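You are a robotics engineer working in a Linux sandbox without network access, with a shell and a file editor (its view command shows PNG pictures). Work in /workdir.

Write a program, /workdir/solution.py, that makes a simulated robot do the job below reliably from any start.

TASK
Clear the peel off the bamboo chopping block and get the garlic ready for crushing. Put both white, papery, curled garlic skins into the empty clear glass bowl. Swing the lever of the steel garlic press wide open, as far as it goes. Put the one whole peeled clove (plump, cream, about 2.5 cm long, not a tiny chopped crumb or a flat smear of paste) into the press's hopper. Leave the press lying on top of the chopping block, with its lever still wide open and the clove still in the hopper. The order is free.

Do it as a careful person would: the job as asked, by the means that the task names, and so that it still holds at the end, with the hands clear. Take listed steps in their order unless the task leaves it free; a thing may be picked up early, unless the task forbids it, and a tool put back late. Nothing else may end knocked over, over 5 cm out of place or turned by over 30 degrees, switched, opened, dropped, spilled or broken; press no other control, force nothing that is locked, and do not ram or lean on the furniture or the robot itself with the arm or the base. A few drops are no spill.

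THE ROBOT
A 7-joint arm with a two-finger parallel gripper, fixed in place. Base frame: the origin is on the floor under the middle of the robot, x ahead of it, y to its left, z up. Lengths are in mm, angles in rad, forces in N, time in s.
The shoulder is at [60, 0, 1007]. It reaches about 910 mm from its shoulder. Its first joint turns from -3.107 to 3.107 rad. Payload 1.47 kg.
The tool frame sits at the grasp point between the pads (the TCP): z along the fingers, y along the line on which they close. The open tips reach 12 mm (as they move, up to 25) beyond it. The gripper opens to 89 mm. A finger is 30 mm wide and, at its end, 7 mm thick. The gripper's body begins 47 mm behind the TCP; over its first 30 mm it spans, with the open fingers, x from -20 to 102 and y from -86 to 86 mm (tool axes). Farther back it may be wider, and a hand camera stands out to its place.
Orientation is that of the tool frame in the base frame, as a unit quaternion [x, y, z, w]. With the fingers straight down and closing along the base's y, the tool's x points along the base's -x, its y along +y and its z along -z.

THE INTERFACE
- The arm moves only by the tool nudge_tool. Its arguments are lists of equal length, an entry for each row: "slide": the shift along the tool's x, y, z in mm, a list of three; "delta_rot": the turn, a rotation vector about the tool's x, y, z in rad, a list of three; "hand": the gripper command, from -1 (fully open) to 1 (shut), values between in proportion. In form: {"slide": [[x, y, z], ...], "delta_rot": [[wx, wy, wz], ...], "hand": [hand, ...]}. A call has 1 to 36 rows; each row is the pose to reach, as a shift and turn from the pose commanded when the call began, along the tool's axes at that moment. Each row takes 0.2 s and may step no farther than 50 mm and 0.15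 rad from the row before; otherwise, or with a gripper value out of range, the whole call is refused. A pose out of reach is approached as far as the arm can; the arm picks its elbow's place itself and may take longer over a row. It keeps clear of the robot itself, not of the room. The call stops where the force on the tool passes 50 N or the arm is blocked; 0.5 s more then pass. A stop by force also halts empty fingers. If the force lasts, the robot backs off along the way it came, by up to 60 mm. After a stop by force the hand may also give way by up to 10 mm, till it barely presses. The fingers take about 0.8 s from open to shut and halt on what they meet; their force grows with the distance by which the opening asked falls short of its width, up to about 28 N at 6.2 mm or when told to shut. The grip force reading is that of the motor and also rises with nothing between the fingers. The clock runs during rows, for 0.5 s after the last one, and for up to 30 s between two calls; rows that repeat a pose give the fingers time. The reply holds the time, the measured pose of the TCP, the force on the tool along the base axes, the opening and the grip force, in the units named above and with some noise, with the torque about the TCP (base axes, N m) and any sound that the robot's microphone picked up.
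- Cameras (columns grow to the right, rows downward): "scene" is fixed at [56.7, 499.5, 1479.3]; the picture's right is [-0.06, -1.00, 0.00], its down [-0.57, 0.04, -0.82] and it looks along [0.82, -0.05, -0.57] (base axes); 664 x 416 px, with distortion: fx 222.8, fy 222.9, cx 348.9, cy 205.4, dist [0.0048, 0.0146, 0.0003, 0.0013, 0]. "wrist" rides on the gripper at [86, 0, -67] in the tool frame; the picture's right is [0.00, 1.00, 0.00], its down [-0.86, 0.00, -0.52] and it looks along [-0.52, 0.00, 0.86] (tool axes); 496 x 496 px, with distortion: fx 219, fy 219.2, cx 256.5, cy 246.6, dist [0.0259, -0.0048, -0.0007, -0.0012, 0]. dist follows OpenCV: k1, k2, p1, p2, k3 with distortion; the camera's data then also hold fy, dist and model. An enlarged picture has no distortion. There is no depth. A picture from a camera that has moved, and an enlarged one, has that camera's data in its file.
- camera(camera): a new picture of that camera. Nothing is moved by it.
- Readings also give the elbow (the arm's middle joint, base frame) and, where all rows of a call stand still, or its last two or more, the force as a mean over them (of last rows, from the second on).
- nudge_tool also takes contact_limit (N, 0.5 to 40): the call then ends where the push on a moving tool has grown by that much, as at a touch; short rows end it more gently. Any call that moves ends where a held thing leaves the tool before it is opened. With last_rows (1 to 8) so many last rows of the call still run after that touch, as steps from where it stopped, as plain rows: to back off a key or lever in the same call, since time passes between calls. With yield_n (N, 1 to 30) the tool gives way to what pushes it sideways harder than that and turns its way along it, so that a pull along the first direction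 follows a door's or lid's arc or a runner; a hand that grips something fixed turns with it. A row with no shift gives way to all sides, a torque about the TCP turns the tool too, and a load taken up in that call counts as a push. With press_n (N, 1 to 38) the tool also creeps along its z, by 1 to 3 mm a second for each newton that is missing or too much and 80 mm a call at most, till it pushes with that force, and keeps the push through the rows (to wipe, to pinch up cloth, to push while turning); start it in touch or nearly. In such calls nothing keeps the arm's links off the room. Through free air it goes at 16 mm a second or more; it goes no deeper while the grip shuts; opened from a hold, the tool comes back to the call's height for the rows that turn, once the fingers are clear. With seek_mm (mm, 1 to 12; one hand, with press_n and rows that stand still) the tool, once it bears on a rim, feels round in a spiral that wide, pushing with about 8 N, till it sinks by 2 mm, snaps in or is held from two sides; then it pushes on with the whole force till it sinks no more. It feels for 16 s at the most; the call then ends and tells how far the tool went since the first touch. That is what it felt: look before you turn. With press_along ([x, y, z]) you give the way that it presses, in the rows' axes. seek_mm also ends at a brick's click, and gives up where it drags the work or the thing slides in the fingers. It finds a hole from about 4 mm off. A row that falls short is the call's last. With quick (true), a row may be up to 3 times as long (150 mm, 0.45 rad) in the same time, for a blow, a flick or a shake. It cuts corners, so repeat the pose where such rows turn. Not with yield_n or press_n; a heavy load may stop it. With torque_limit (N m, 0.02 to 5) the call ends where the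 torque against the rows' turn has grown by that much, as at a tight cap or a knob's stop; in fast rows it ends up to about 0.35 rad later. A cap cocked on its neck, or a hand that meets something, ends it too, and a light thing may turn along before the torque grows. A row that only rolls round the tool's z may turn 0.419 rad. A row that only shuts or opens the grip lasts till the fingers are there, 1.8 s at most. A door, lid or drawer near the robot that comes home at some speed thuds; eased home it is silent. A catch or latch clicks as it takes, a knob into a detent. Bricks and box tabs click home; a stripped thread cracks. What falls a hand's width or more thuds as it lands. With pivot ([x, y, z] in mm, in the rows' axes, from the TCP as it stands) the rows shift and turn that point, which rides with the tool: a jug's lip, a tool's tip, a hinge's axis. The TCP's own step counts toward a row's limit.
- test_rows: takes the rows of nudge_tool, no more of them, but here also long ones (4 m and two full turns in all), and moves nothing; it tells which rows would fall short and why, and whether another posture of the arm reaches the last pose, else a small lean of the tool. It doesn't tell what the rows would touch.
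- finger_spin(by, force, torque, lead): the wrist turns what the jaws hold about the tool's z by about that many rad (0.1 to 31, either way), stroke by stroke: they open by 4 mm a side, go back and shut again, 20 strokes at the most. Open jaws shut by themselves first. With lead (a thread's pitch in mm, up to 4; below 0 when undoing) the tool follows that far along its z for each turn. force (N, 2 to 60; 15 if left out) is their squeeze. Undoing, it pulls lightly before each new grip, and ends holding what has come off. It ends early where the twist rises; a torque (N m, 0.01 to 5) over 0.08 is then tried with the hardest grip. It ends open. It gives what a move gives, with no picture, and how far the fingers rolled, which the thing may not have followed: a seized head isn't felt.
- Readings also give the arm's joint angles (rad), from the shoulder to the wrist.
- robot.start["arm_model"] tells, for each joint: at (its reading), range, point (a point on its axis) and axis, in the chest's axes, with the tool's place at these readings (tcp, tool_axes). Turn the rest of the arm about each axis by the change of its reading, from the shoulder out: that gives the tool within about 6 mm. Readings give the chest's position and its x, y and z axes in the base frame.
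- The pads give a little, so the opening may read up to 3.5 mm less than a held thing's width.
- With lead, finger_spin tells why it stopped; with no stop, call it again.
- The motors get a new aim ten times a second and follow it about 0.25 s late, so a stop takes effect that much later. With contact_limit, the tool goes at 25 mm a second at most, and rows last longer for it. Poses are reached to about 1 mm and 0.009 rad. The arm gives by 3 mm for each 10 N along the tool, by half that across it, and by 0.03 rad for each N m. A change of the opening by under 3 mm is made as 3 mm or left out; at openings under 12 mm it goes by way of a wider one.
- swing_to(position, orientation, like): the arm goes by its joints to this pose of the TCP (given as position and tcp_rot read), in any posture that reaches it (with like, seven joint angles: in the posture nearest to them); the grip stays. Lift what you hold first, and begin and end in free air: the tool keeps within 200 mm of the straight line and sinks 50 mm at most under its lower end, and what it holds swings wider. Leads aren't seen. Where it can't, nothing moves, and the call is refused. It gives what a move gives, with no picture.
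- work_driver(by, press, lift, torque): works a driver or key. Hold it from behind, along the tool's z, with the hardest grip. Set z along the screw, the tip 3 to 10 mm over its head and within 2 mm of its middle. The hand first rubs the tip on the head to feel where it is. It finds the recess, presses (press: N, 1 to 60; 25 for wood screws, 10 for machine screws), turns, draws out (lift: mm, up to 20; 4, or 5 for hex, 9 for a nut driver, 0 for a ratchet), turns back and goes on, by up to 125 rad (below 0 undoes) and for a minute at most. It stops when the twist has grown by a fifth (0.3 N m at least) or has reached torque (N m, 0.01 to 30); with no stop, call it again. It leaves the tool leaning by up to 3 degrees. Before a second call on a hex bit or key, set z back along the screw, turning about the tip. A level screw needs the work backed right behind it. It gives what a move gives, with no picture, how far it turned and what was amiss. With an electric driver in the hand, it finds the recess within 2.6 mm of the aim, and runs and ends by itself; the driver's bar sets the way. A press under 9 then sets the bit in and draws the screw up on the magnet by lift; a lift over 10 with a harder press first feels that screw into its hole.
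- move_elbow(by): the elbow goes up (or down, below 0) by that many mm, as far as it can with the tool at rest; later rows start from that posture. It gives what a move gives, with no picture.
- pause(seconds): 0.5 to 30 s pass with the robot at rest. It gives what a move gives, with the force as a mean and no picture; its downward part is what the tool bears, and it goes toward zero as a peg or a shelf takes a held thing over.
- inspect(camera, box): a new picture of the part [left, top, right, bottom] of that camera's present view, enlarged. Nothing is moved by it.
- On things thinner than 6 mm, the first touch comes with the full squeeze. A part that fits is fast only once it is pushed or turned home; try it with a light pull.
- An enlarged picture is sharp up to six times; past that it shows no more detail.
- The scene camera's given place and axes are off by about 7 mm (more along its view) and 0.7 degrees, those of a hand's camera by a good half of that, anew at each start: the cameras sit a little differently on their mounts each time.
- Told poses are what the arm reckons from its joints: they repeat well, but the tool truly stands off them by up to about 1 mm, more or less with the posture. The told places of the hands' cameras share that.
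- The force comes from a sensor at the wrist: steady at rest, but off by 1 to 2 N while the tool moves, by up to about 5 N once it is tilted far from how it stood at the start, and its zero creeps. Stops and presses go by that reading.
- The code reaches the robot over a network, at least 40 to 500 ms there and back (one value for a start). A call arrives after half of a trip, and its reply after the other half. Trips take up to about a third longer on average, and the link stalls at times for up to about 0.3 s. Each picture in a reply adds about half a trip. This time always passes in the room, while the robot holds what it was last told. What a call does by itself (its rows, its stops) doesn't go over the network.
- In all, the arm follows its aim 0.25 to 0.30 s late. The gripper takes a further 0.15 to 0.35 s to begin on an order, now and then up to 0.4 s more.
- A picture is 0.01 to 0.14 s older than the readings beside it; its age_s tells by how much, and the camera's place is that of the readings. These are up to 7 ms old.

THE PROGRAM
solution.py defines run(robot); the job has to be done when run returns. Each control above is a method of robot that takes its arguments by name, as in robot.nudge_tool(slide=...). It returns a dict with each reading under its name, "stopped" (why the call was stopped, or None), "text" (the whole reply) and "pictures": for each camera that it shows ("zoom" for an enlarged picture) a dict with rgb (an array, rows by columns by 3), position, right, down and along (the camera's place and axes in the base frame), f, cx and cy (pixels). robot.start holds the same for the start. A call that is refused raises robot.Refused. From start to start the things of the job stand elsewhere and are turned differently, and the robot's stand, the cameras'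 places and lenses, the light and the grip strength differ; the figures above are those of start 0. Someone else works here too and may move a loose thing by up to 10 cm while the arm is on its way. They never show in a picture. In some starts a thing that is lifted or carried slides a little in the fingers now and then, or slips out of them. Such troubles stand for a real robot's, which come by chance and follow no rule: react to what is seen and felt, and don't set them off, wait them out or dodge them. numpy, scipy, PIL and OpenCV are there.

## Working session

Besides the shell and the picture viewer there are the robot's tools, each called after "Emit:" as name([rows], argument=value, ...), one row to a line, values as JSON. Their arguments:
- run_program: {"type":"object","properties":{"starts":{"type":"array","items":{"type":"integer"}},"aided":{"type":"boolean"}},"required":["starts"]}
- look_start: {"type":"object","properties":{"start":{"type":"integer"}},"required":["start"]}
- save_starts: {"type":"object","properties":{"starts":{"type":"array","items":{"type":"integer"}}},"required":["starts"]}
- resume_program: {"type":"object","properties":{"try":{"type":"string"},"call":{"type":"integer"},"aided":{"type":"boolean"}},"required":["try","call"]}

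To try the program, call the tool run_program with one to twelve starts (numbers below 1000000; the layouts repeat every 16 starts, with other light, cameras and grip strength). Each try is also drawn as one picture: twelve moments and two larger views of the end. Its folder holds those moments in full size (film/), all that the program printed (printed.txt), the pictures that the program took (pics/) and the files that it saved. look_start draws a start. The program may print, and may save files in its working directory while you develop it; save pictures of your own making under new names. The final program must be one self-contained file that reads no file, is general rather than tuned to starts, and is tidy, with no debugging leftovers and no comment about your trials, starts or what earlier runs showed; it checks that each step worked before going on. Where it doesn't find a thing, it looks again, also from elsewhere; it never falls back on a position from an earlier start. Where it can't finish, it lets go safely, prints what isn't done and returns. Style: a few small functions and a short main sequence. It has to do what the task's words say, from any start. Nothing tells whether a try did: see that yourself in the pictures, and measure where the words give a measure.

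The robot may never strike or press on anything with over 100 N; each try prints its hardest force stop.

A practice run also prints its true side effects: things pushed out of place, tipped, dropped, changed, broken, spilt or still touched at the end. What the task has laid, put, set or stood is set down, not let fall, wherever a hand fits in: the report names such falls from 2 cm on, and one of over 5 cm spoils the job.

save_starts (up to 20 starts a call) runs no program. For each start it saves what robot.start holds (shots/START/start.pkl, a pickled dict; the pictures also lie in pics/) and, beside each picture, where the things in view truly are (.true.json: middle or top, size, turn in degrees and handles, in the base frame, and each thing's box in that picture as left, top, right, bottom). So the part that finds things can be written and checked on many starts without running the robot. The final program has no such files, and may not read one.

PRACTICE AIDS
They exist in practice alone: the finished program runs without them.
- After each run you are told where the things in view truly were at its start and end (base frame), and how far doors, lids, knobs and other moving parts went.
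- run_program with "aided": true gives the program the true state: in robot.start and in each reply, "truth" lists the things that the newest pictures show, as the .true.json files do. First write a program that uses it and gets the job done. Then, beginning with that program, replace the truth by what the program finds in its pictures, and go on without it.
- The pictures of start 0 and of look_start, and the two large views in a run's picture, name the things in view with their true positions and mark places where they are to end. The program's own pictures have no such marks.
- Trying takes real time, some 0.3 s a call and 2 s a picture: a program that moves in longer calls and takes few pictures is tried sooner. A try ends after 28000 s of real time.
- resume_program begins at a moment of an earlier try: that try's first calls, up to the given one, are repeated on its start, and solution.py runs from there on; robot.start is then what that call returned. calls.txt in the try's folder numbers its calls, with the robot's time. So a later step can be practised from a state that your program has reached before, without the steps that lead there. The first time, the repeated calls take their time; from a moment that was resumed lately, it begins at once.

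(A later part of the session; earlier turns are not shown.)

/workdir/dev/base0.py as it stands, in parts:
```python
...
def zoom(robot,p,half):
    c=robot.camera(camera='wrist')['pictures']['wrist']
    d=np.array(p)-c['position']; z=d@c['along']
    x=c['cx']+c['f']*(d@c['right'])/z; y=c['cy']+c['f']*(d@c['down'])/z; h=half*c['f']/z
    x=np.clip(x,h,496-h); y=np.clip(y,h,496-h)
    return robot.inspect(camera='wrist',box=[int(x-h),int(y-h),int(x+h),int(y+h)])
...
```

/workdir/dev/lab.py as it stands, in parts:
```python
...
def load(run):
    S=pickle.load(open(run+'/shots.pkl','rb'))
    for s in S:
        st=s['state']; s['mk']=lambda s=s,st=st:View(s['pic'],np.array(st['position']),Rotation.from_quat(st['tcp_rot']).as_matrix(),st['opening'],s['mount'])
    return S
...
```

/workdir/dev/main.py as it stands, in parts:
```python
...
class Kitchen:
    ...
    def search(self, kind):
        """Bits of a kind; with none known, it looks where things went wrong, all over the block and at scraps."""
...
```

View /workdir/tmp/m.png

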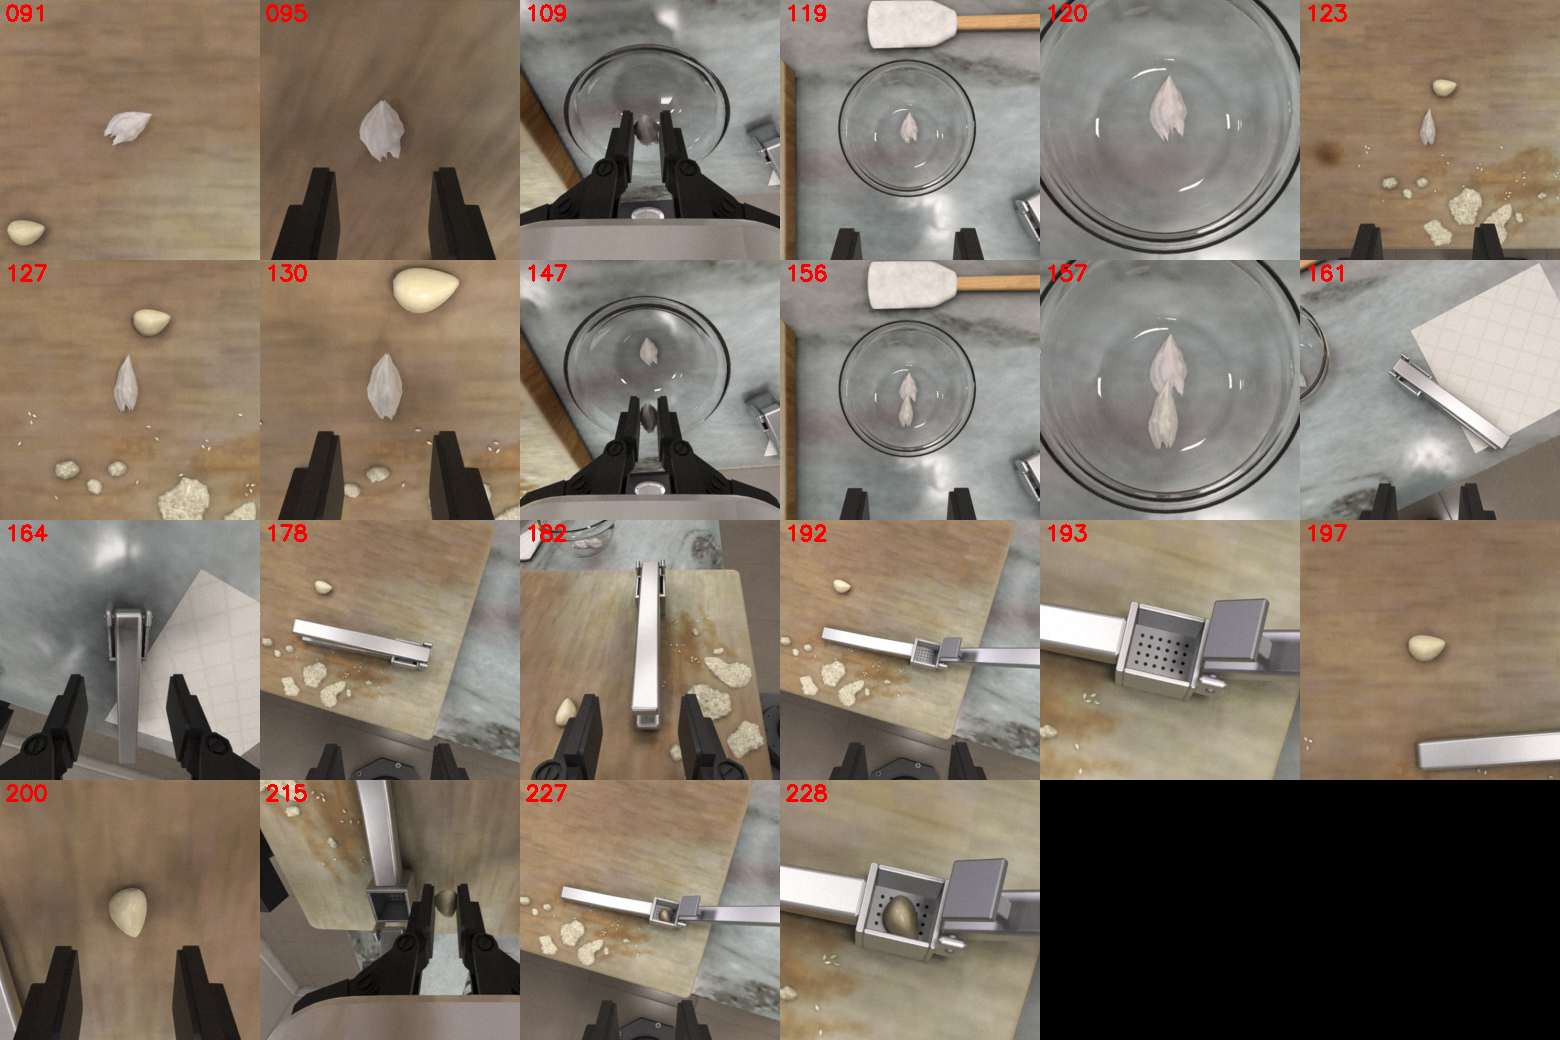

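```bash
cd /workdir && cut -c1-220 runs/043_start3008/calls.txt | sed -n 28,52p | tr '\n' ';'; cat > tmp/p1.py <<'E'

def run(robot):
    import time
    st = robot.start
    print(st["text"][:700])
    def nud(sl, jaws, n=3, **k):
        r = robot.nudge_tool(slide=[sl]*n, delta_rot=[[0,0,0]]*n, hand=[float(1-2*jaws/89)]*n, **k)
        print(round(jaws,1), r["stopped"], np.round(r["position"],1), r["ft_force"], r["ft_torque"], r["opening"], r["gripper_force"])
        if r["stopped"]: print(r["text"][:900])
        return r
    for opening in np.arange(33 - 7, 6, -3.1):
        r = nud([0,0,0], opening)
        if r["stopped"]: break
    robot.camera(camera="wrist")
    robot.inspect(camera="wrist", box=[190,200,320,330])
E
cat dev/main.py tmp/p1.py > solution.py
```

```text
28 45.4 s swing_to;29 46.5 s nudge_tool;30 46.6 s inspect;31 46.9 s inspect;32 49.3 s swing_to;33 50.4 s nudge_tool;34 50.5 s inspect;35 52.9 s swing_to;36 55.0 s nudge_tool;37 55.1 s inspect;38 56.4 s nudge_tool;39 57.7 s nudge_tool;40 60.4 s nudge_tool;41 61.2 s nudge_tool;42 62.7 s nudge_tool;43 64.2 s nudge_tool;44 66.0 s nudge_tool;45 67.2 s nudge_tool;46 69.0 s nudge_tool;47 70.0 s nudge_tool;48 71.6 s nudge_tool;49 73.8 s nudge_tool;50 75.9 s swing_to;51 77.0 s nudge_tool;52 77.1 s inspect;
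```

Emit:
resume_program(try="043_start3008", call=41, aided=true)

```text
start 3008: the program ran to its end; ended at 71 s after 7 calls; force stops 0; side effects: garlic skin is still touched; garlic press lever was not taken as far as it goes; picture: runs/044_start3008/film.png
truly, at the start (base frame, mm): garlic skin middle [738.0, 218.0, 929.0], turned 116.0 degrees; glass scraps bowl middle [709.0, -84.0, 913.0], turned -90.0 degrees; garlic skin middle [574.0, 294.0, 931.0], turned 179.0 degrees; garlic press lever middle [563.0, -265.0, 916.0], turned to -0.0 degrees (shut 0.0, open 140.0); peeled garlic clove middle [618.0, 274.0, 930.0], turned -90.0 degrees; garlic press hopper top [613.0, -237.0, 884.0], turned -151.0 degrees; garlic press middle [558.0, -268.0, 901.0], turned -151.0 degrees; chopping block top top [618.0, 274.0, 923.0], turned -90.0 degrees; garlic paste middle [472.0, 213.0, 925.0]; garlic paste middle [460.0, 281.0, 924.0]; garlic paste middle [489.0, 251.0, 925.0]; crumb of garlic middle [516.0, 298.0, 926.0], turned -90.0 degrees; crumb of garlic middle [515.0, 333.0, 927.0], turned -90.0 degrees
truly, at the end (base frame, mm): garlic skin middle [738.0, 218.0, 929.0], turned 117.0 degrees; glass scraps bowl middle [709.0, -84.0, 913.0], turned -90.0 degrees; garlic skin middle [575.0, 294.0, 931.0], turned -179.0 degrees; garlic press lever middle [563.0, -265.0, 916.0], turned to -0.0 degrees (shut 0.0, open 140.0); peeled garlic clove middle [617.0, 274.0, 930.0], turned -90.0 degrees; garlic press hopper top [613.0, -237.0, 884.0], turned -151.0 degrees; garlic press middle [558.0, -268.0, 901.0], turned -151.0 degrees; chopping block top top [618.0, 274.0, 923.0], turned -90.0 degrees; crumb of garlic middle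 [516.0, 298.0, 926.0], turned -90.0 degrees; bamboo chopping block middle [618.0, 274.0, 901.0], turned -90.0 degrees; crumb of garlic middle [515.0, 333.0, 927.0], turned -90.0 degrees; crumb of garlic middle [504.0, 314.0, 925.0], turned -90.0 degrees; garlic paste middle [489.0, 251.0, 925.0]; garlic paste middle [460.0, 281.0, 924.0]; garlic paste middle [472.0, 213.0, 925.0]; crumb of garlic middle [478.0, 193.0, 925.0], turned -90.0 degrees
truly, parts that move: garlic press lever turns from 0 (shut) to 140 (open) degrees: -0 at the start, -0 to -0 on the way, -0 at the end; plus key slides from 0 (shut) to 2 (open) mm: -0 at the start, -0 to -0 on the way, -0 at the end; minus key slides from 0 (shut) to 2 (open) mm: -0 at the start, -0 to -0 on the way, -0 at the end; hob power key slides from 0 (shut) to 2 (open) mm: -0 at the start, -0 to -0 on the way, -0 at the end
time_s: 61.2
position: [573.1, 292.4, 947.0]
tcp_rot: [0.999, -0.052, 0.001, 0.0]
ft_force: [-0.6, 0.0, 3.4]
ft_torque: [-0.09, 0.05, 0.0]
opening: 33.3
gripper_force: 0.4
joint angles: [0.499, 0.424, 0.023, 1.538, -0.01, 1.18, 0.628]
elbow: [207.1, 81.9, 1253.0]
joints allow a turn about the tool's z of: [2.618, -4.189]
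chest position: [-0.1, -0.0, 1007.0]
chest axes: [[1.0, 0.0, 0.0001], [0.0, 1.0, 0.0], [-0.0001, 0.0, 1.0]]
26.0 None [573.5 292.1 947.4] [-0.7, -0.6, 4.5] [-0.1, 0.05, 0.0] 26.4 0.0
22.9 None [573.7 292.9 947.7] [1.2, 0.9, 4.7] [-0.12, 0.06, 0.01] 23.1 0.0
19.8 None [573.5 292.  947.8] [-0.3, -0.3, 5.3] [-0.12, 0.13, 0.0] 20.5 0.5
16.7 None [573.7 292.  947.8] [-0.6, -0.5, 5.6] [-0.13, 0.16, 0.0] 15.2 3.9
13.6 stopped in row 3: the held thing left the tool; the commanded pose is now the measured one [573.4 293.2 947.4] [0.6, -0.1, 2.1] [-0.03, 0.08, 0.0] 14.5 8.9
time_s: 70.1
position: [573.4, 293.2, 947.4]
tcp_rot: [0.999, -0.054, 0.0, 0.001]
ft_force: [0.6, -0.1, 2.1]
mean force: [-0.28, 0.02, 5.25]
ft_torque: [-0.03, 0.08, 0.0]
opening: 14.5
gripper_force: 8.9
joint angles: [0.501, 0.428, 0.023, 1.531, -0.01, 1.185, 0.634]
elbow: [208.0, 82.0, 1252.0]
joints allow a turn about the tool's z of: [2.618, -4.189]
chest position: [-0.0, -0.0, 1007.0]
chest axes: [[1.0, 0.0, 0.0], [0.0, 1.0, 0.0], [0.0, 0.0, 1.0]]
stopped in row 3: the held thing left the tool; the commanded pose is now the measured one
```

```bash
cd /workdir && cat > tmp/p1.py <<'E'

def run(robot):
    st = robot.start
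    print(st["text"][:900])
    def nud(sl, jaws, n=3, **k):
        r = robot.nudge_tool(slide=sl, delta_rot=[[0,0,0]]*len(sl), hand=[float(1-2*jaws/89)]*len(sl), **k)
        print(r["text"][:900])
        return r
    nud([[0,0,5*k] for k in range(1,37)], 13.6, contact_limit=3)
E
cat dev/main.py tmp/p1.py > solution.py
```

```text
(no output)
```

Emit:
resume_program(try="043_start3008", call=46, aided=true)

```text
start 3008: the program ran to its end; ended at 70 s after 1 calls; force stops 1, the hardest at 50 N; side effects: chopping block is still touched; garlic skin is still touched; garlic press lever was not taken as far as it goes; picture: runs/045_start3008/film.png
truly, at the start (base frame, mm): garlic skin middle [738.0, 218.0, 929.0], turned 116.0 degrees; glass scraps bowl middle [709.0, -84.0, 913.0], turned -90.0 degrees; garlic skin middle [574.0, 294.0, 931.0], turned 179.0 degrees; garlic press lever middle [563.0, -265.0, 916.0], turned to -0.0 degrees (shut 0.0, open 140.0); peeled garlic clove middle [618.0, 274.0, 930.0], turned -90.0 degrees; garlic press hopper top [613.0, -237.0, 884.0], turned -151.0 degrees; garlic press middle [558.0, -268.0, 901.0], turned -151.0 degrees; chopping block top top [618.0, 274.0, 923.0], turned -90.0 degrees; garlic paste middle [472.0, 213.0, 925.0]; garlic paste middle [460.0, 281.0, 924.0]; garlic paste middle [489.0, 251.0, 925.0]; crumb of garlic middle [516.0, 298.0, 926.0], turned -90.0 degrees; crumb of garlic middle [515.0, 333.0, 927.0], turned -90.0 degrees
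truly, at the end (base frame, mm): garlic skin middle [738.0, 218.0, 929.0], turned 117.0 degrees; glass scraps bowl middle [709.0, -84.0, 913.0], turned -90.0 degrees; garlic skin middle [575.0, 292.0, 931.0], turned -177.0 degrees; garlic press lever middle [563.0, -265.0, 916.0], turned to -0.0 degrees (shut 0.0, open 140.0); peeled garlic clove middle [618.0, 274.0, 930.0], turned -90.0 degrees; garlic press hopper top [613.0, -237.0, 884.0], turned -151.0 degrees; garlic press middle [558.0, -268.0, 901.0], turned -151.0 degrees; chopping block top top [618.0, 274.0, 923.0], turned -90.0 degrees; crumb of garlic middle [516.0, 298.0, 926.0], turned -90.0 degrees; bamboo chopping block middle [618.0, 274.0, 901.0], turned -90.0 degrees; crumb of garlic middle [515.0, 333.0, 927.0], turned -90.0 degrees; crumb of garlic middle [504.0, 314.0, 925.0], turned -90.0 degrees; garlic paste middle [489.0, 251.0, 925.0]; garlic paste middle [460.0, 281.0, 924.0]; garlic paste middle [472.0, 213.0, 925.0]; crumb of garlic middle [478.0, 193.0, 925.0], turned -90.0 degrees
truly, parts that move: garlic press lever turns from 0 (shut) to 140 (open) degrees: -0 at the start, -0 to -0 on the way, -0 at the end
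time_s: 69.0
position: [574.1, 292.0, 947.5]
tcp_rot: [0.998, -0.055, 0.0, 0.0]
ft_force: [-0.4, 0.7, 3.0]
mean force: [0.03, -0.75, 5.59]
ft_torque: [-0.08, -0.01, 0.0]
opening: 15.2
gripper_force: 3.8
joint angles: [0.497, 0.426, 0.023, 1.532, -0.009, 1.183, 0.63]
elbow: [208.1, 81.9, 1252.0]
joints allow a turn about the tool's z of: [2.618, -3.84]
chest position: [-0.0, -0.0, 1007.0]
chest axes: [[1.0, 0.0, 0.0], [0.0, 1.0, 0.0], [0.0, 0.0, 1.0]]
stops so far: 1, the hardest at 50 N
stopped in row 3: the force on the tool passed its limit at 50 N (the readings are from after the stop); the commanded pose is now the measured one
time_s: 70.0
position: [573.9, 291.9, 947.5]
tcp_rot: [0.999, -0.054, 0.0, 0.0]
ft_force: [0.0, 0.3, 1.4]
ft_torque: [-0.04, -0.01, 0.0]
opening: 15.2
gripper_force: 3.8
joint angles: [0.499, 0.426, 0.023, 1.532, -0.01, 1.185, 0.632]
elbow: [208.1, 81.9, 1252.0]
joints allow a turn about the tool's z of: [2.618, -3.84]
chest position: [-0.0, -0.0, 1007.0]
chest axes: [[1.0, 0.0, 0.0], [0.0, 1.0, 0.0], [0.0, 0.0, 1.0]]
stops so far: 1, the hardest at 50 N
stopped in row 2: the force on the tool changed by as much as was asked; the commanded pose now lies on the row's line, as far along as the tool got
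```

```bash
cd /workdir && cp dev/main.py solution.py && cmp solution.py runs/043_start3008/solution.py && echo identical
```

```text
identical
```

Emit:
run_program(starts=[3016,3017,3018,3019,3020,3021,3022,3023])

```text
start 3016: the program ran to its end; ended at 559 s after 387 calls; force stops 0; side effects: none; picture: runs/046_start3016/film.png
truly, at the start (base frame, mm): garlic skin middle [742.0, 164.0, 929.0], turned 16.0 degrees; glass scraps bowl middle [770.0, -50.0, 913.0], turned -90.0 degrees; garlic skin middle [754.0, 128.0, 931.0], turned 110.0 degrees; garlic press lever middle [600.0, -207.0, 916.0], turned to -0.0 degrees (shut 0.0, open 140.0); peeled garlic clove middle [668.0, 274.0, 930.0], turned -90.0 degrees; garlic press hopper top [600.0, -149.0, 885.0], turned -90.0 degrees; garlic press middle [600.0, -212.0, 901.0], turned -90.0 degrees; chopping block top top [668.0, 274.0, 923.0], turned -90.0 degrees; garlic paste middle [522.0, 213.0, 925.0]; garlic paste middle [510.0, 281.0, 924.0]; garlic paste middle [539.0, 251.0, 925.0]
truly, at the end (base frame, mm): glass scraps bowl middle [770.0, -50.0, 913.0], turned -90.0 degrees; garlic skin middle [790.0, -53.0, 893.0], turned -173.0 degrees; garlic press lever middle [498.0, 361.0, 1012.0], turned to 140.0 degrees (shut 0.0, open 140.0); peeled garlic clove middle [548.0, 288.0, 933.0], turned -21.0 degrees; garlic press hopper top [548.0, 288.0, 927.0], turned -56.0 degrees; garlic press middle [583.0, 235.0, 944.0], turned -56.0 degrees; chopping block top top [668.0, 274.0, 923.0], turned -90.0 degrees; garlic paste middle [522.0, 213.0, 925.0]; crumb of garlic middle [528.0, 193.0, 925.0], turned -90.0 degrees; garlic paste middle [510.0, 281.0, 924.0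]; garlic paste middle [540.0, 251.0, 925.0]; crumb of garlic middle [552.0, 168.0, 925.0], turned -90.0 degrees; crumb of garlic middle [564.0, 305.0, 926.0], turned -88.0 degrees; crumb of garlic middle [559.0, 318.0, 925.0], turned -89.0 degrees; crumb of garlic middle [566.0, 333.0, 927.0], turned -90.0 degrees; bamboo chopping block middle [668.0, 274.0, 901.0], turned -90.0 degrees
truly, parts that move: garlic press lever turns from 0 (shut) to 140 (open) degrees: -0 at the start, -0 to 140 on the way, 140 at the end; top utensil unit drawer slides from 0 (shut) to 475 (open) mm: 0 at the start, 0 to 0 on the way, 0 at the end; hob power key slides from 0 (shut) to 2 (open) mm: -0 at the start, -0 to -0 on the way, -0 at the end; minus key slides from 0 (shut) to 2 (open) mm: -0 at the start, -0 to -0 on the way, -0 at the end
Setback: the thing slid away between the fingers.
Setback: what was carried slipped out.
Setback: the thing slid away between the fingers.
Setback: what was carried slipped out.
Setback: what was carried slipped out.
Setback: what was carried slipped out.
Setback: the thing slid away between the fingers.
Setback: what was carried slipped out.
Done: both skins in the bowl, the press on the block, the lever wide open, the clove in the hopper.

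start 3017: the program ran to its end; ended at 249 s after 151 calls; force stops 0; side effects: none; picture: runs/046_start3017/film.png
truly, at the start (base frame, mm): garlic skin middle [460.0, -26.0, 929.0], turned 38.0 degrees; glass scraps bowl middle [620.0, -150.0, 913.0], turned -90.0 degrees; garlic skin middle [628.0, 242.0, 931.0], turned -142.0 degrees; garlic press lever middle [476.0, -215.0, 916.0], turned to -0.0 degrees (shut 0.0, open 140.0); peeled garlic clove middle [517.0, 174.0, 930.0], turned -90.0 degrees; garlic press hopper top [499.0, -162.0, 885.0], turned -113.0 degrees; garlic press middle [474.0, -220.0, 901.0], turned -113.0 degrees; chopping block top top [518.0, 174.0, 923.0], turned -90.0 degrees; garlic paste middle [372.0, 113.0, 925.0]; garlic paste middle [389.0, 152.0, 925.0]; garlic paste middle [360.0, 181.0, 924.0]; crumb of garlic middle [416.0, 198.0, 926.0], turned -90.0 degrees; crumb of garlic middle [415.0, 233.0, 927.0], turned -90.0 degrees; bamboo chopping block middle [518.0, 174.0, 901.0], turned -90.0 degrees
truly, at the end (base frame, mm): glass scraps bowl middle [620.0, -150.0, 913.0], turned -90.0 degrees; garlic skin middle [639.0, -157.0, 893.0], turned 175.0 degrees; garlic press lever middle [447.0, 384.0, 1012.0], turned to 140.0 degrees (shut 0.0, open 140.0); peeled garlic clove middle [507.0, 310.0, 935.0], turned -12.0 degrees; garlic press hopper top [503.0, 316.0, 927.0], turned -51.0 degrees; garlic press middle [543.0, 267.0, 944.0], turned -51.0 degrees; chopping block top top [518.0, 174.0, 923.0], turned -90.0 degrees; crumb of garlic middle [416.0, 233.0, 927.0], turned -90.0 degrees; crumb of garlic middle [404.0, 214.0, 925.0], turned -90.0 degrees; crumb of garlic middle [416.0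, 198.0, 926.0], turned -90.0 degrees; garlic paste middle [360.0, 181.0, 924.0]; garlic paste middle [389.0, 152.0, 925.0]; garlic paste middle [372.0, 113.0, 925.0]; bamboo chopping block middle [518.0, 174.0, 901.0], turned -90.0 degrees; crumb of garlic middle [402.0, 68.0, 925.0], turned -90.0 degrees; hob power key middle [445.0, 545.0, 885.0], slid to -0.0 (shut 0.0, open 2.0)
truly, parts that move: garlic press lever turns from 0 (shut) to 140 (open) degrees: -0 at the start, -0 to 140 on the way, 140 at the end; hob power key slides from 0 (shut) to 2 (open) mm: -0 at the start, -0 to -0 on the way, -0 at the end; minus key slides from 0 (shut) to 2 (open) mm: -0 at the start, -0 to -0 on the way, -0 at the end; plus key slides from 0 (shut) to 2 (open) mm: -0 at the start, -0 to -0 on the way, -0 at the end; front right zone key slides from 0 (shut) to 2 (open) mm: -0 at the start, -0 to -0 on the way, -0 at the end; back right zone key slides from 0 (shut) to 2 (open) mm: -0 at the start, -0 to -0 on the way, -0 at the end
Done: both skins in the bowl, the press on the block, the lever wide open, the clove in the hopper.

start 3018: the program ran to its end; ended at 256 s after 150 calls; force stops 0; side effects: none; picture: runs/046_start3018/film.png
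truly, at the start (base frame, mm): garlic skin middle [495.0, 187.0, 929.0], turned 110.0 degrees; glass scraps bowl middle [559.0, -265.0, 913.0], turned 165.0 degrees; garlic skin middle [618.0, 182.0, 931.0], turned 145.0 degrees; garlic press lever middle [376.0, -197.0, 916.0], turned to -0.0 degrees (shut 0.0, open 140.0); peeled garlic clove middle [467.0, 124.0, 930.0], turned -90.0 degrees; garlic press hopper top [419.0, -158.0, 885.0], turned -138.0 degrees; garlic press middle [372.0, -200.0, 901.0], turned -138.0 degrees; chopping block top top [468.0, 124.0, 923.0], turned -90.0 degrees; garlic paste middle [310.0, 131.0, 924.0]; crumb of garlic middle [366.0, 148.0, 926.0], turned -90.0 degrees; crumb of garlic middle [354.0, 164.0, 925.0], turned -90.0 degrees; garlic paste middle [339.0, 102.0, 925.0]; crumb of garlic middle [365.0, 183.0, 927.0], turned -90.0 degrees; garlic paste middle [322.0, 63.0, 925.0]; crumb of garlic middle [328.0, 43.0, 925.0], turned -90.0 degrees; bamboo chopping block middle [468.0, 124.0, 901.0], turned -90.0 degrees
truly, at the end (base frame, mm): garlic skin middle [542.0, -260.0, 892.0], turned -14.0 degrees; glass scraps bowl middle [559.0, -265.0, 913.0], turned 165.0 degrees; garlic skin middle [574.0, -271.0, 893.0], turned 160.0 degrees; garlic press lever middle [321.0, 307.0, 1012.0], turned to 140.0 degrees (shut 0.0, open 140.0); peeled garlic clove middle [398.0, 264.0, 935.0], turned -10.0 degrees; garlic press hopper top [397.0, 262.0, 927.0], turned -31.0 degrees; garlic press middle [452.0, 230.0, 944.0], turned -31.0 degrees; chopping block top top [468.0, 124.0, 923.0], turned -90.0 degrees; garlic paste middle [310.0, 131.0, 924.0]; crumb of garlic middle [354.0, 164.0, 925.0], turned -90.0 degrees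; crumb of garlic middle [366.0, 183.0, 927.0], turned -90.0 degrees; crumb of garlic middle [366.0, 148.0, 926.0], turned -90.0 degrees; garlic paste middle [339.0, 102.0, 925.0]; garlic paste middle [322.0, 63.0, 925.0]; crumb of garlic middle [328.0, 43.0, 925.0], turned -90.0 degrees; crumb of garlic middle [352.0, 18.0, 925.0], turned -90.0 degrees
truly, parts that move: garlic press lever turns from 0 (shut) to 140 (open) degrees: -0 at the start, -0 to 140 on the way, 140 at the end; salt mill top turns from 0 (shut) to 360 (open) degrees: 0 at the start, 0 to 0 on the way, 0 at the end; hob power key slides from 0 (shut) to 2 (open) mm: -0 at the start, -0 to -0 on the way, -0 at the end; minus key slides from 0 (shut) to 2 (open) mm: -0 at the start, -0 to -0 on the way, -0 at the end
Done: both skins in the bowl, the press on the block, the lever wide open, the clove in the hopper.

start 3019: the program ran to its end; ended at 379 s after 200 calls; force stops 0; side effects: none; picture: runs/046_start3019/film.png
truly, at the start (base frame, mm): garlic skin middle [563.0, 246.0, 929.0], turned 161.0 degrees; glass scraps bowl middle [652.0, -240.0, 913.0], turned -124.0 degrees; garlic skin middle [479.0, 128.0, 931.0], turned -49.0 degrees; garlic press lever middle [461.0, -351.0, 916.0], turned to -0.0 degrees (shut 0.0, open 140.0); peeled garlic clove middle [567.0, 174.0, 930.0], turned -90.0 degrees; garlic press hopper top [474.0, -295.0, 885.0], turned -103.0 degrees; garlic press middle [460.0, -356.0, 901.0], turned -103.0 degrees; chopping block top top [568.0, 174.0, 923.0], turned -90.0 degrees; garlic paste middle [422.0, 113.0, 925.0]; garlic paste middle [439.0, 151.0, 925.0]; garlic paste middle [410.0, 181.0, 924.0]; crumb of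 garlic middle [466.0, 198.0, 926.0], turned -90.0 degrees; crumb of garlic middle [454.0, 214.0, 925.0], turned -90.0 degrees; crumb of garlic middle [465.0, 233.0, 927.0], turned -90.0 degrees; bamboo chopping block middle [568.0, 174.0, 901.0], turned -90.0 degrees
truly, at the end (base frame, mm): garlic skin middle [632.0, -232.0, 891.0], turned 170.0 degrees; glass scraps bowl middle [652.0, -240.0, 913.0], turned -124.0 degrees; garlic skin middle [668.0, -247.0, 893.0], turned -7.0 degrees; garlic press lever middle [478.0, -32.0, 1012.0], turned to 140.0 degrees (shut 0.0, open 140.0); peeled garlic clove middle [491.0, 54.0, 933.0], turned -70.0 degrees; garlic press hopper top [487.0, 56.0, 927.0], turned 84.0 degrees; garlic press middle [493.0, 119.0, 944.0], turned 84.0 degrees; chopping block top top [568.0, 174.0, 923.0], turned -90.0 degrees; crumb of garlic middle [428.0, 93.0, 925.0], turned -90.0 degrees; garlic paste middle [422.0, 113.0, 925.0]; crumb of garlic middle [452.0, 68.0, 925.0], turned -90.0 degrees; garlic paste middle [439.0, 151.0, 925.0]; garlic paste middle [410.0, 181.0, 924.0]; crumb of garlic middle [466.0, 198.0, 926.0], turned -90.0 degrees; crumb of garlic middle [454.0, 214.0, 925.0], turned -90.0 degrees; crumb of garlic middle [466.0, 233.0, 927.0], turned -90.0 degrees
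truly, parts that move: garlic press lever turns from 0 (shut) to 140 (open) degrees: -0 at the start, -0 to 140 on the way, 140 at the end; dial turns from 0 (shut) to 355 (open) degrees: 0 at the start, 0 to 0 on the way, 0 at the end; top utensil unit drawer slides from 0 (shut) to 475 (open) mm: 0 at the start, 0 to 0 on the way, 0 at the end
Setback: what was carried slipped out.
Setback: what was carried slipped out.
Done: both skins in the bowl, the press on the block, the lever wide open, the clove in the hopper.

start 3020: the program ran to its end; ended at 302 s after 150 calls; force stops 0; side effects: none; picture: runs/046_start3020/film.png
truly, at the start (base frame, mm): garlic skin middle [628.0, -33.0, 929.0], turned 144.0 degrees; glass scraps bowl middle [709.0, -230.0, 913.0], turned -114.0 degrees; garlic skin middle [578.0, -1.0, 931.0], turned -89.0 degrees; garlic press lever middle [497.0, -294.0, 916.0], turned to -0.0 degrees (shut 0.0, open 140.0); peeled garlic clove middle [617.0, 174.0, 930.0], turned -90.0 degrees; garlic press hopper top [474.0, -347.0, 885.0], turned 67.0 degrees; garlic press middle [499.0, -289.0, 901.0], turned 67.0 degrees; chopping block top top [618.0, 174.0, 923.0], turned -90.0 degrees
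truly, at the end (base frame, mm): garlic skin middle [721.0, -232.0, 891.0], turned 171.0 degrees; glass scraps bowl middle [709.0, -230.0, 913.0], turned -114.0 degrees; garlic skin middle [697.0, -224.0, 893.0], turned 170.0 degrees; garlic press lever middle [528.0, -35.0, 1012.0], turned to 140.0 degrees (shut 0.0, open 140.0); peeled garlic clove middle [538.0, 45.0, 939.0], turned -23.0 degrees; garlic press hopper top [538.0, 53.0, 927.0], turned 83.0 degrees; garlic press middle [545.0, 116.0, 944.0], turned 83.0 degrees; chopping block top top [618.0, 174.0, 923.0], turned -90.0 degrees; crumb of garlic middle [478.0, 93.0, 925.0], turned -90.0 degrees; garlic paste middle [472.0, 113.0, 925.0]; crumb of garlic middle [502.0, 68.0, 925.0], turned -90.0 degrees; garlic paste middle [489.0, 151.0, 925.0]; garlic paste middle [460.0, 181.0, 924.0]; crumb of garlic middle [516.0, 198.0, 926.0], turned -90.0 degrees; crumb of garlic middle [504.0, 214.0, 925.0], turned -90.0 degrees; crumb of garlic middle [516.0, 233.0, 927.0], turned -90.0 degrees
truly, parts that move: garlic press lever turns from 0 (shut) to 140 (open) degrees: -0 at the start, -0 to 140 on the way, 140 at the end; plus key slides from 0 (shut) to 2 (open) mm: -0 at the start, -0 to -0 on the way, -0 at the end; minus key slides from 0 (shut) to 2 (open) mm: -0 at the start, -0 to -0 on the way, -0 at the end; hob power key slides from 0 (shut) to 2 (open) mm: -0 at the start, -0 to -0 on the way, -0 at the end; top utensil unit drawer slides from 0 (shut) to 475 (open) mm: 0 at the start, 0 to 0 on the way, 0 at the end; second utensil unit drawer slides from 0 (shut) to 475 (open) mm: 0 at the start, 0 to 0 on the way, 0 at the end
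Done: both skins in the bowl, the press on the block, the lever wide open, the clove in the hopper.

start 3021: the program ran to its end; ended at 241 s after 151 calls; force stops 0; side effects: none; picture: runs/046_start3021/film.png
truly, at the start (base frame, mm): garlic skin middle [579.0, 380.0, 929.0], turned 29.0 degrees; glass scraps bowl middle [557.0, -56.0, 913.0], turned 93.0 degrees; garlic skin middle [518.0, 100.0, 931.0], turned -33.0 degrees; garlic press lever middle [560.0, -265.0, 917.0], turned to -0.0 degrees (shut 0.0, open 140.0); peeled garlic clove middle [518.0, 274.0, 930.0], turned -90.0 degrees; garlic press hopper top [513.0, -297.0, 885.0], turned 34.0 degrees; garlic press middle [565.0, -262.0, 901.0], turned 34.0 degrees; chopping block top top [518.0, 274.0, 923.0], turned -90.0 degrees; crumb of garlic middle [402.0, 168.0, 925.0], turned -90.0 degrees; crumb of garlic middle [378.0, 193.0, 925.0], turned -90.0 degrees; garlic paste middle [372.0, 213.0, 925.0]; garlic paste middle [389.0, 252.0, 925.0]; garlic paste middle [360.0, 281.0, 924.0]; crumb of garlic middle [416.0, 298.0, 926.0], turned -90.0 degrees; crumb of garlic middle [404.0, 314.0, 925.0], turned -90.0 degrees; crumb of garlic middle [415.0, 333.0, 927.0], turned -90.0 degrees
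truly, at the end (base frame, mm): garlic skin middle [579.0, -56.0, 891.0], turned 20.0 degrees; glass scraps bowl middle [557.0, -56.0, 913.0], turned 93.0 degrees; garlic skin middle [541.0, -55.0, 893.0], turned 4.0 degrees; garlic press lever middle [346.0, 482.0, 1012.0], turned to 140.0 degrees (shut 0.0, open 140.0); peeled garlic clove middle [415.0, 432.0, 935.0], turned 4.0 degrees; garlic press hopper top [418.0, 430.0, 927.0], turned -36.0 degrees; garlic press middle [469.0, 393.0, 944.0], turned -36.0 degrees; chopping block top top [518.0, 274.0, 923.0], turned -90.0 degrees; garlic paste middle [360.0, 281.0, 924.0]; crumb of garlic middle [404.0, 314.0, 925.0], turned -90.0 degrees; crumb of garlic middle [416.0, 333.0, 927.0], turned -90.0 degrees; crumb of garlic middle [416.0, 298.0, 926.0], turned -90.0 degrees; garlic paste middle [389.0, 252.0, 925.0]; garlic paste middle [372.0, 213.0, 925.0]; crumb of garlic middle [402.0, 168.0, 925.0], turned -90.0 degrees; bamboo chopping block middle [518.0, 274.0, 901.0], turned -90.0 degrees
truly, parts that move: garlic press lever turns from 0 (shut) to 140 (open) degrees: -0 at the start, -0 to 140 on the way, 140 at the end; dial turns from 0 (shut) to 355 (open) degrees: 0 at the start, 0 to 0 on the way, 0 at the end; hob power key slides from 0 (shut) to 2 (open) mm: -0 at the start, -0 to -0 on the way, -0 at the end; minus key slides from 0 (shut) to 2 (open) mm: -0 at the start, -0 to -0 on the way, -0 at the end
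Done: both skins in the bowl, the press on the block, the lever wide open, the clove in the hopper.

start 3022: the program ran to its end; ended at 269 s after 170 calls; force stops 0; side effects: none; picture: runs/046_start3022/film.png
truly, at the start (base frame, mm): garlic skin middle [474.0, -37.0, 929.0], turned -147.0 degrees; glass scraps bowl middle [577.0, -188.0, 913.0], turned -88.0 degrees; garlic skin middle [623.0, 151.0, 931.0], turned 0.0 degrees; garlic press lever middle [496.0, -374.0, 917.0], turned to -0.0 degrees (shut 0.0, open 140.0); peeled garlic clove middle [517.0, 124.0, 930.0], turned -90.0 degrees; garlic press hopper top [458.0, -417.0, 885.0], turned 48.0 degrees; garlic press middle [500.0, -370.0, 901.0], turned 48.0 degrees; chopping block top top [517.0, 124.0, 923.0], turned -90.0 degrees; crumb of garlic middle [378.0, 43.0, 925.0], turned -90.0 degrees; garlic paste middle [372.0, 63.0, 925.0]; garlic paste middle [389.0, 102.0, 925.0]
truly, at the end (base frame, mm): garlic skin middle [559.0, -180.0, 891.0], turned 172.0 degrees; glass scraps bowl middle [577.0, -188.0, 913.0], turned -88.0 degrees; garlic skin middle [594.0, -194.0, 893.0], turned -17.0 degrees; garlic press lever middle [474.0, 338.0, 1012.0], turned to 140.0 degrees (shut 0.0, open 140.0); peeled garlic clove middle [526.0, 258.0, 935.0], turned -10.0 degrees; garlic press hopper top [523.0, 265.0, 927.0], turned -56.0 degrees; garlic press middle [559.0, 213.0, 944.0], turned -56.0 degrees; chopping block top top [518.0, 124.0, 923.0], turned -90.0 degrees; crumb of garlic middle [416.0, 183.0, 927.0], turned -90.0 degrees; crumb of garlic middle [404.0, 164.0, 925.0], turned -90.0 degrees; crumb of garlic middle [416.0, 148.0, 926.0], turned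 -90.0 degrees; garlic paste middle [360.0, 131.0, 924.0]; garlic paste middle [389.0, 102.0, 925.0]; garlic paste middle [372.0, 63.0, 925.0]; bamboo chopping block middle [518.0, 124.0, 901.0], turned -90.0 degrees; crumb of garlic middle [402.0, 18.0, 925.0], turned -90.0 degrees
truly, parts that move: garlic press lever turns from 0 (shut) to 140 (open) degrees: -0 at the start, -0 to 140 on the way, 140 at the end; dial turns from 0 (shut) to 355 (open) degrees: 0 at the start, 0 to 0 on the way, 0 at the end; second utensil unit drawer slides from 0 (shut) to 475 (open) mm: 0 at the start, 0 to 0 on the way, 0 at the end; hob power key slides from 0 (shut) to 2 (open) mm: -0 at the start, -0 to -0 on the way, -0 at the end; minus key slides from 0 (shut) to 2 (open) mm: -0 at the start, -0 to -0 on the way, -0 at the end; plus key slides from 0 (shut) to 2 (open) mm: -0 at the start, -0 to -0 on the way, -0 at the end; front right zone key slides from 0 (shut) to 2 (open) mm: -0 at the start, -0 to -0 on the way, -0 at the end; back right zone key slides from 0 (shut) to 2 (open) mm: -0 at the start, -0 to -0 on the way, -0 at the end
Setback: the thing slid away between the fingers.
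Done: both skins in the bowl, the press on the block, the lever wide open, the clove in the hopper.

start 3023: the program ran to its end; ended at 320 s after 175 calls; force stops 0; side effects: none; picture: runs/046_start3023/film.png
truly, at the start (base frame, mm): garlic skin middle [524.0, 352.0, 929.0], turned 130.0 degrees; glass scraps bowl middle [584.0, -68.0, 913.0], turned 94.0 degrees; garlic skin middle [603.0, 240.0, 931.0], turned -80.0 degrees; garlic press lever middle [463.0, -58.0, 916.0], turned to -0.0 degrees (shut 0.0, open 140.0); peeled garlic clove middle [517.0, 274.0, 930.0], turned -90.0 degrees; garlic press hopper top [459.0, -1.0, 885.0], turned -86.0 degrees; garlic press middle [463.0, -64.0, 901.0], turned -86.0 degrees; chopping block top top [517.0, 274.0, 923.0], turned -90.0 degrees; garlic paste middle [389.0, 252.0, 925.0]; garlic paste middle [372.0, 213.0, 925.0]; crumb of garlic middle [378.0, 193.0, 925.0], turned -90.0 degrees; garlic paste middle [360.0, 281.0, 924.0]; crumb of garlic middle [416.0, 298.0, 926.0], turned -90.0 degrees; crumb of garlic middle [404.0, 314.0, 925.0], turned -90.0 degrees; crumb of garlic middle [415.0, 333.0, 927.0], turned -90.0 degrees; bamboo chopping block middle [517.0, 274.0, 901.0], turned -90.0 degrees
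truly, at the end (base frame, mm): garlic skin middle [570.0, -66.0, 891.0], turned 10.0 degrees; glass scraps bowl middle [584.0, -68.0, 913.0], turned 94.0 degrees; garlic skin middle [603.0, -71.0, 893.0], turned -168.0 degrees; garlic press lever middle [433.0, 62.0, 1012.0], turned to 140.0 degrees (shut 0.0, open 140.0); peeled garlic clove middle [445.0, 147.0, 933.0], turned 65.0 degrees; garlic press hopper top [443.0, 150.0, 927.0], turned 84.0 degrees; garlic press middle [449.0, 212.0, 944.0], turned 84.0 degrees; chopping block top top [517.0, 274.0, 923.0], turned -90.0 degrees; crumb of garlic middle [401.0, 168.0, 925.0], turned -90.0 degrees; crumb of garlic middle [378.0, 193.0, 925.0], turned -90.0 degrees; garlic paste middle [372.0, 213.0, 925.0]; garlic paste middle [389.0, 252.0, 925.0]; garlic paste middle [360.0, 281.0, 924.0]; crumb of garlic middle [416.0, 298.0, 926.0], turned -90.0 degrees; crumb of garlic middle [404.0, 314.0, 925.0], turned -90.0 degrees; crumb of garlic middle [415.0, 333.0, 927.0], turned -90.0 degrees
truly, parts that move: garlic press lever turns from 0 (shut) to 140 (open) degrees: -0 at the start, -0 to 140 on the way, 140 at the end
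Setback: what was carried slipped out.
Done: both skins in the bowl, the press on the block, the lever wide open, the clove in the hopper.
```

```bash
cd /workdir && cat > dev/ends.py <<'E'
import cv2,numpy as np,glob,sys,json,re
rows=[]
for run in sorted(glob.glob('runs/%s_start*'%sys.argv[1])):
    g=sorted(glob.glob(run+'/pics/*zoom.png'))
    n=[int(re.search(r'(\d+)_zoom',f).group(1)) for f in g]
    pairs=[g[i] for i in range(1,len(g)) if n[i]==n[i-1]+1]
    def kind(f):
        j=json.load(open(f[:-3]+'json')); return j
    # second of two pictures in a row: bowl count or hopper check; hopper checks come later and look from a turned hand
    im=[cv2.imread(f) for f in pairs]
    brown=[np.median(i[...,2].astype(float)/(i[...,0]+1.0))>1.35 for i in im]
    bowl=[i for i,b in zip(im,brown) if not b]; hop=[i for i,b in zip(im,brown) if b]
    t=[cv2.resize(x[-1],(260,260),interpolation=cv2.INTER_AREA) if x else np.zeros((260,260,3),np.uint8) for x in (bowl,hop)]
    cv2.putText(t[0],run[-4:],(5,20),0,0.7,(0,0,255),2)
    rows.append(np.hstack(t))
while len(rows)%3: rows.append(rows[0]*0)
cv2.imwrite('tmp/m.png',np.vstack([np.hstack(rows[i:i+3]) for i in range(0,len(rows),3)]))
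E
python3 dev/ends.py 046
```

```text
(no output)
```

View /workdir/tmp/m.png

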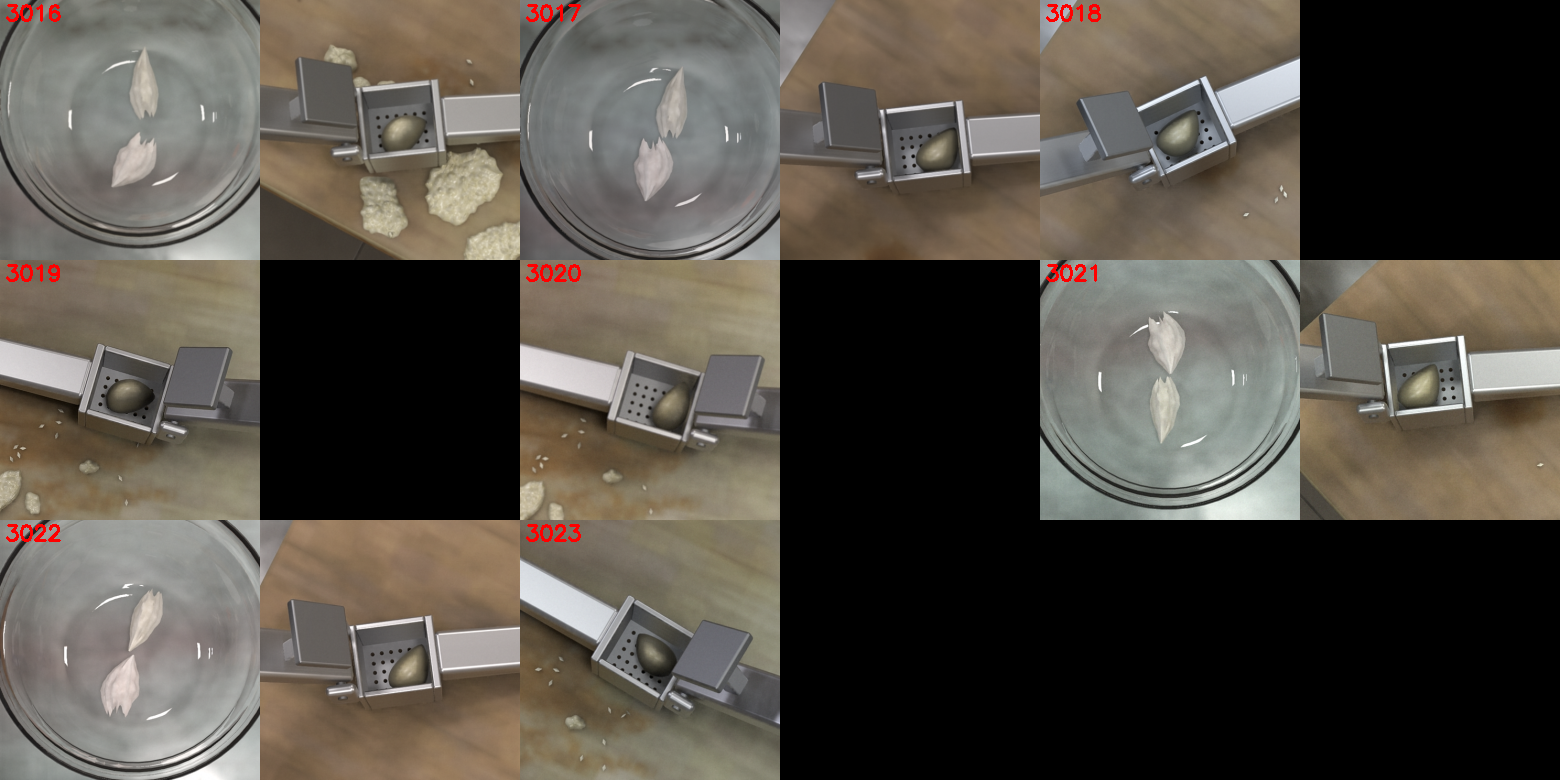

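```bash
cd /workdir && cat > dev/strip.py <<'E'
import cv2,numpy as np,glob,sys
g=sorted(glob.glob('runs/%s/pics/*zoom.png'%sys.argv[1]))[int(sys.argv[2]):int(sys.argv[3])]
ims=[]
for f in g:
    i=cv2.resize(cv2.imread(f),(195,195),interpolation=cv2.INTER_AREA); cv2.putText(i,f[-12:-9],(5,20),0,0.6,(0,0,255),2); ims.append(i)
while len(ims)%8: ims.append(ims[0]*0)
cv2.imwrite('tmp/m.png',np.vstack([np.hstack(ims[i:i+8]) for i in range(0,len(ims),8)]))
E
ls runs/046_start3016/pics/*zoom.png | wc -l; python3 dev/strip.py 046_start3016 4 76
```

```text
77
```

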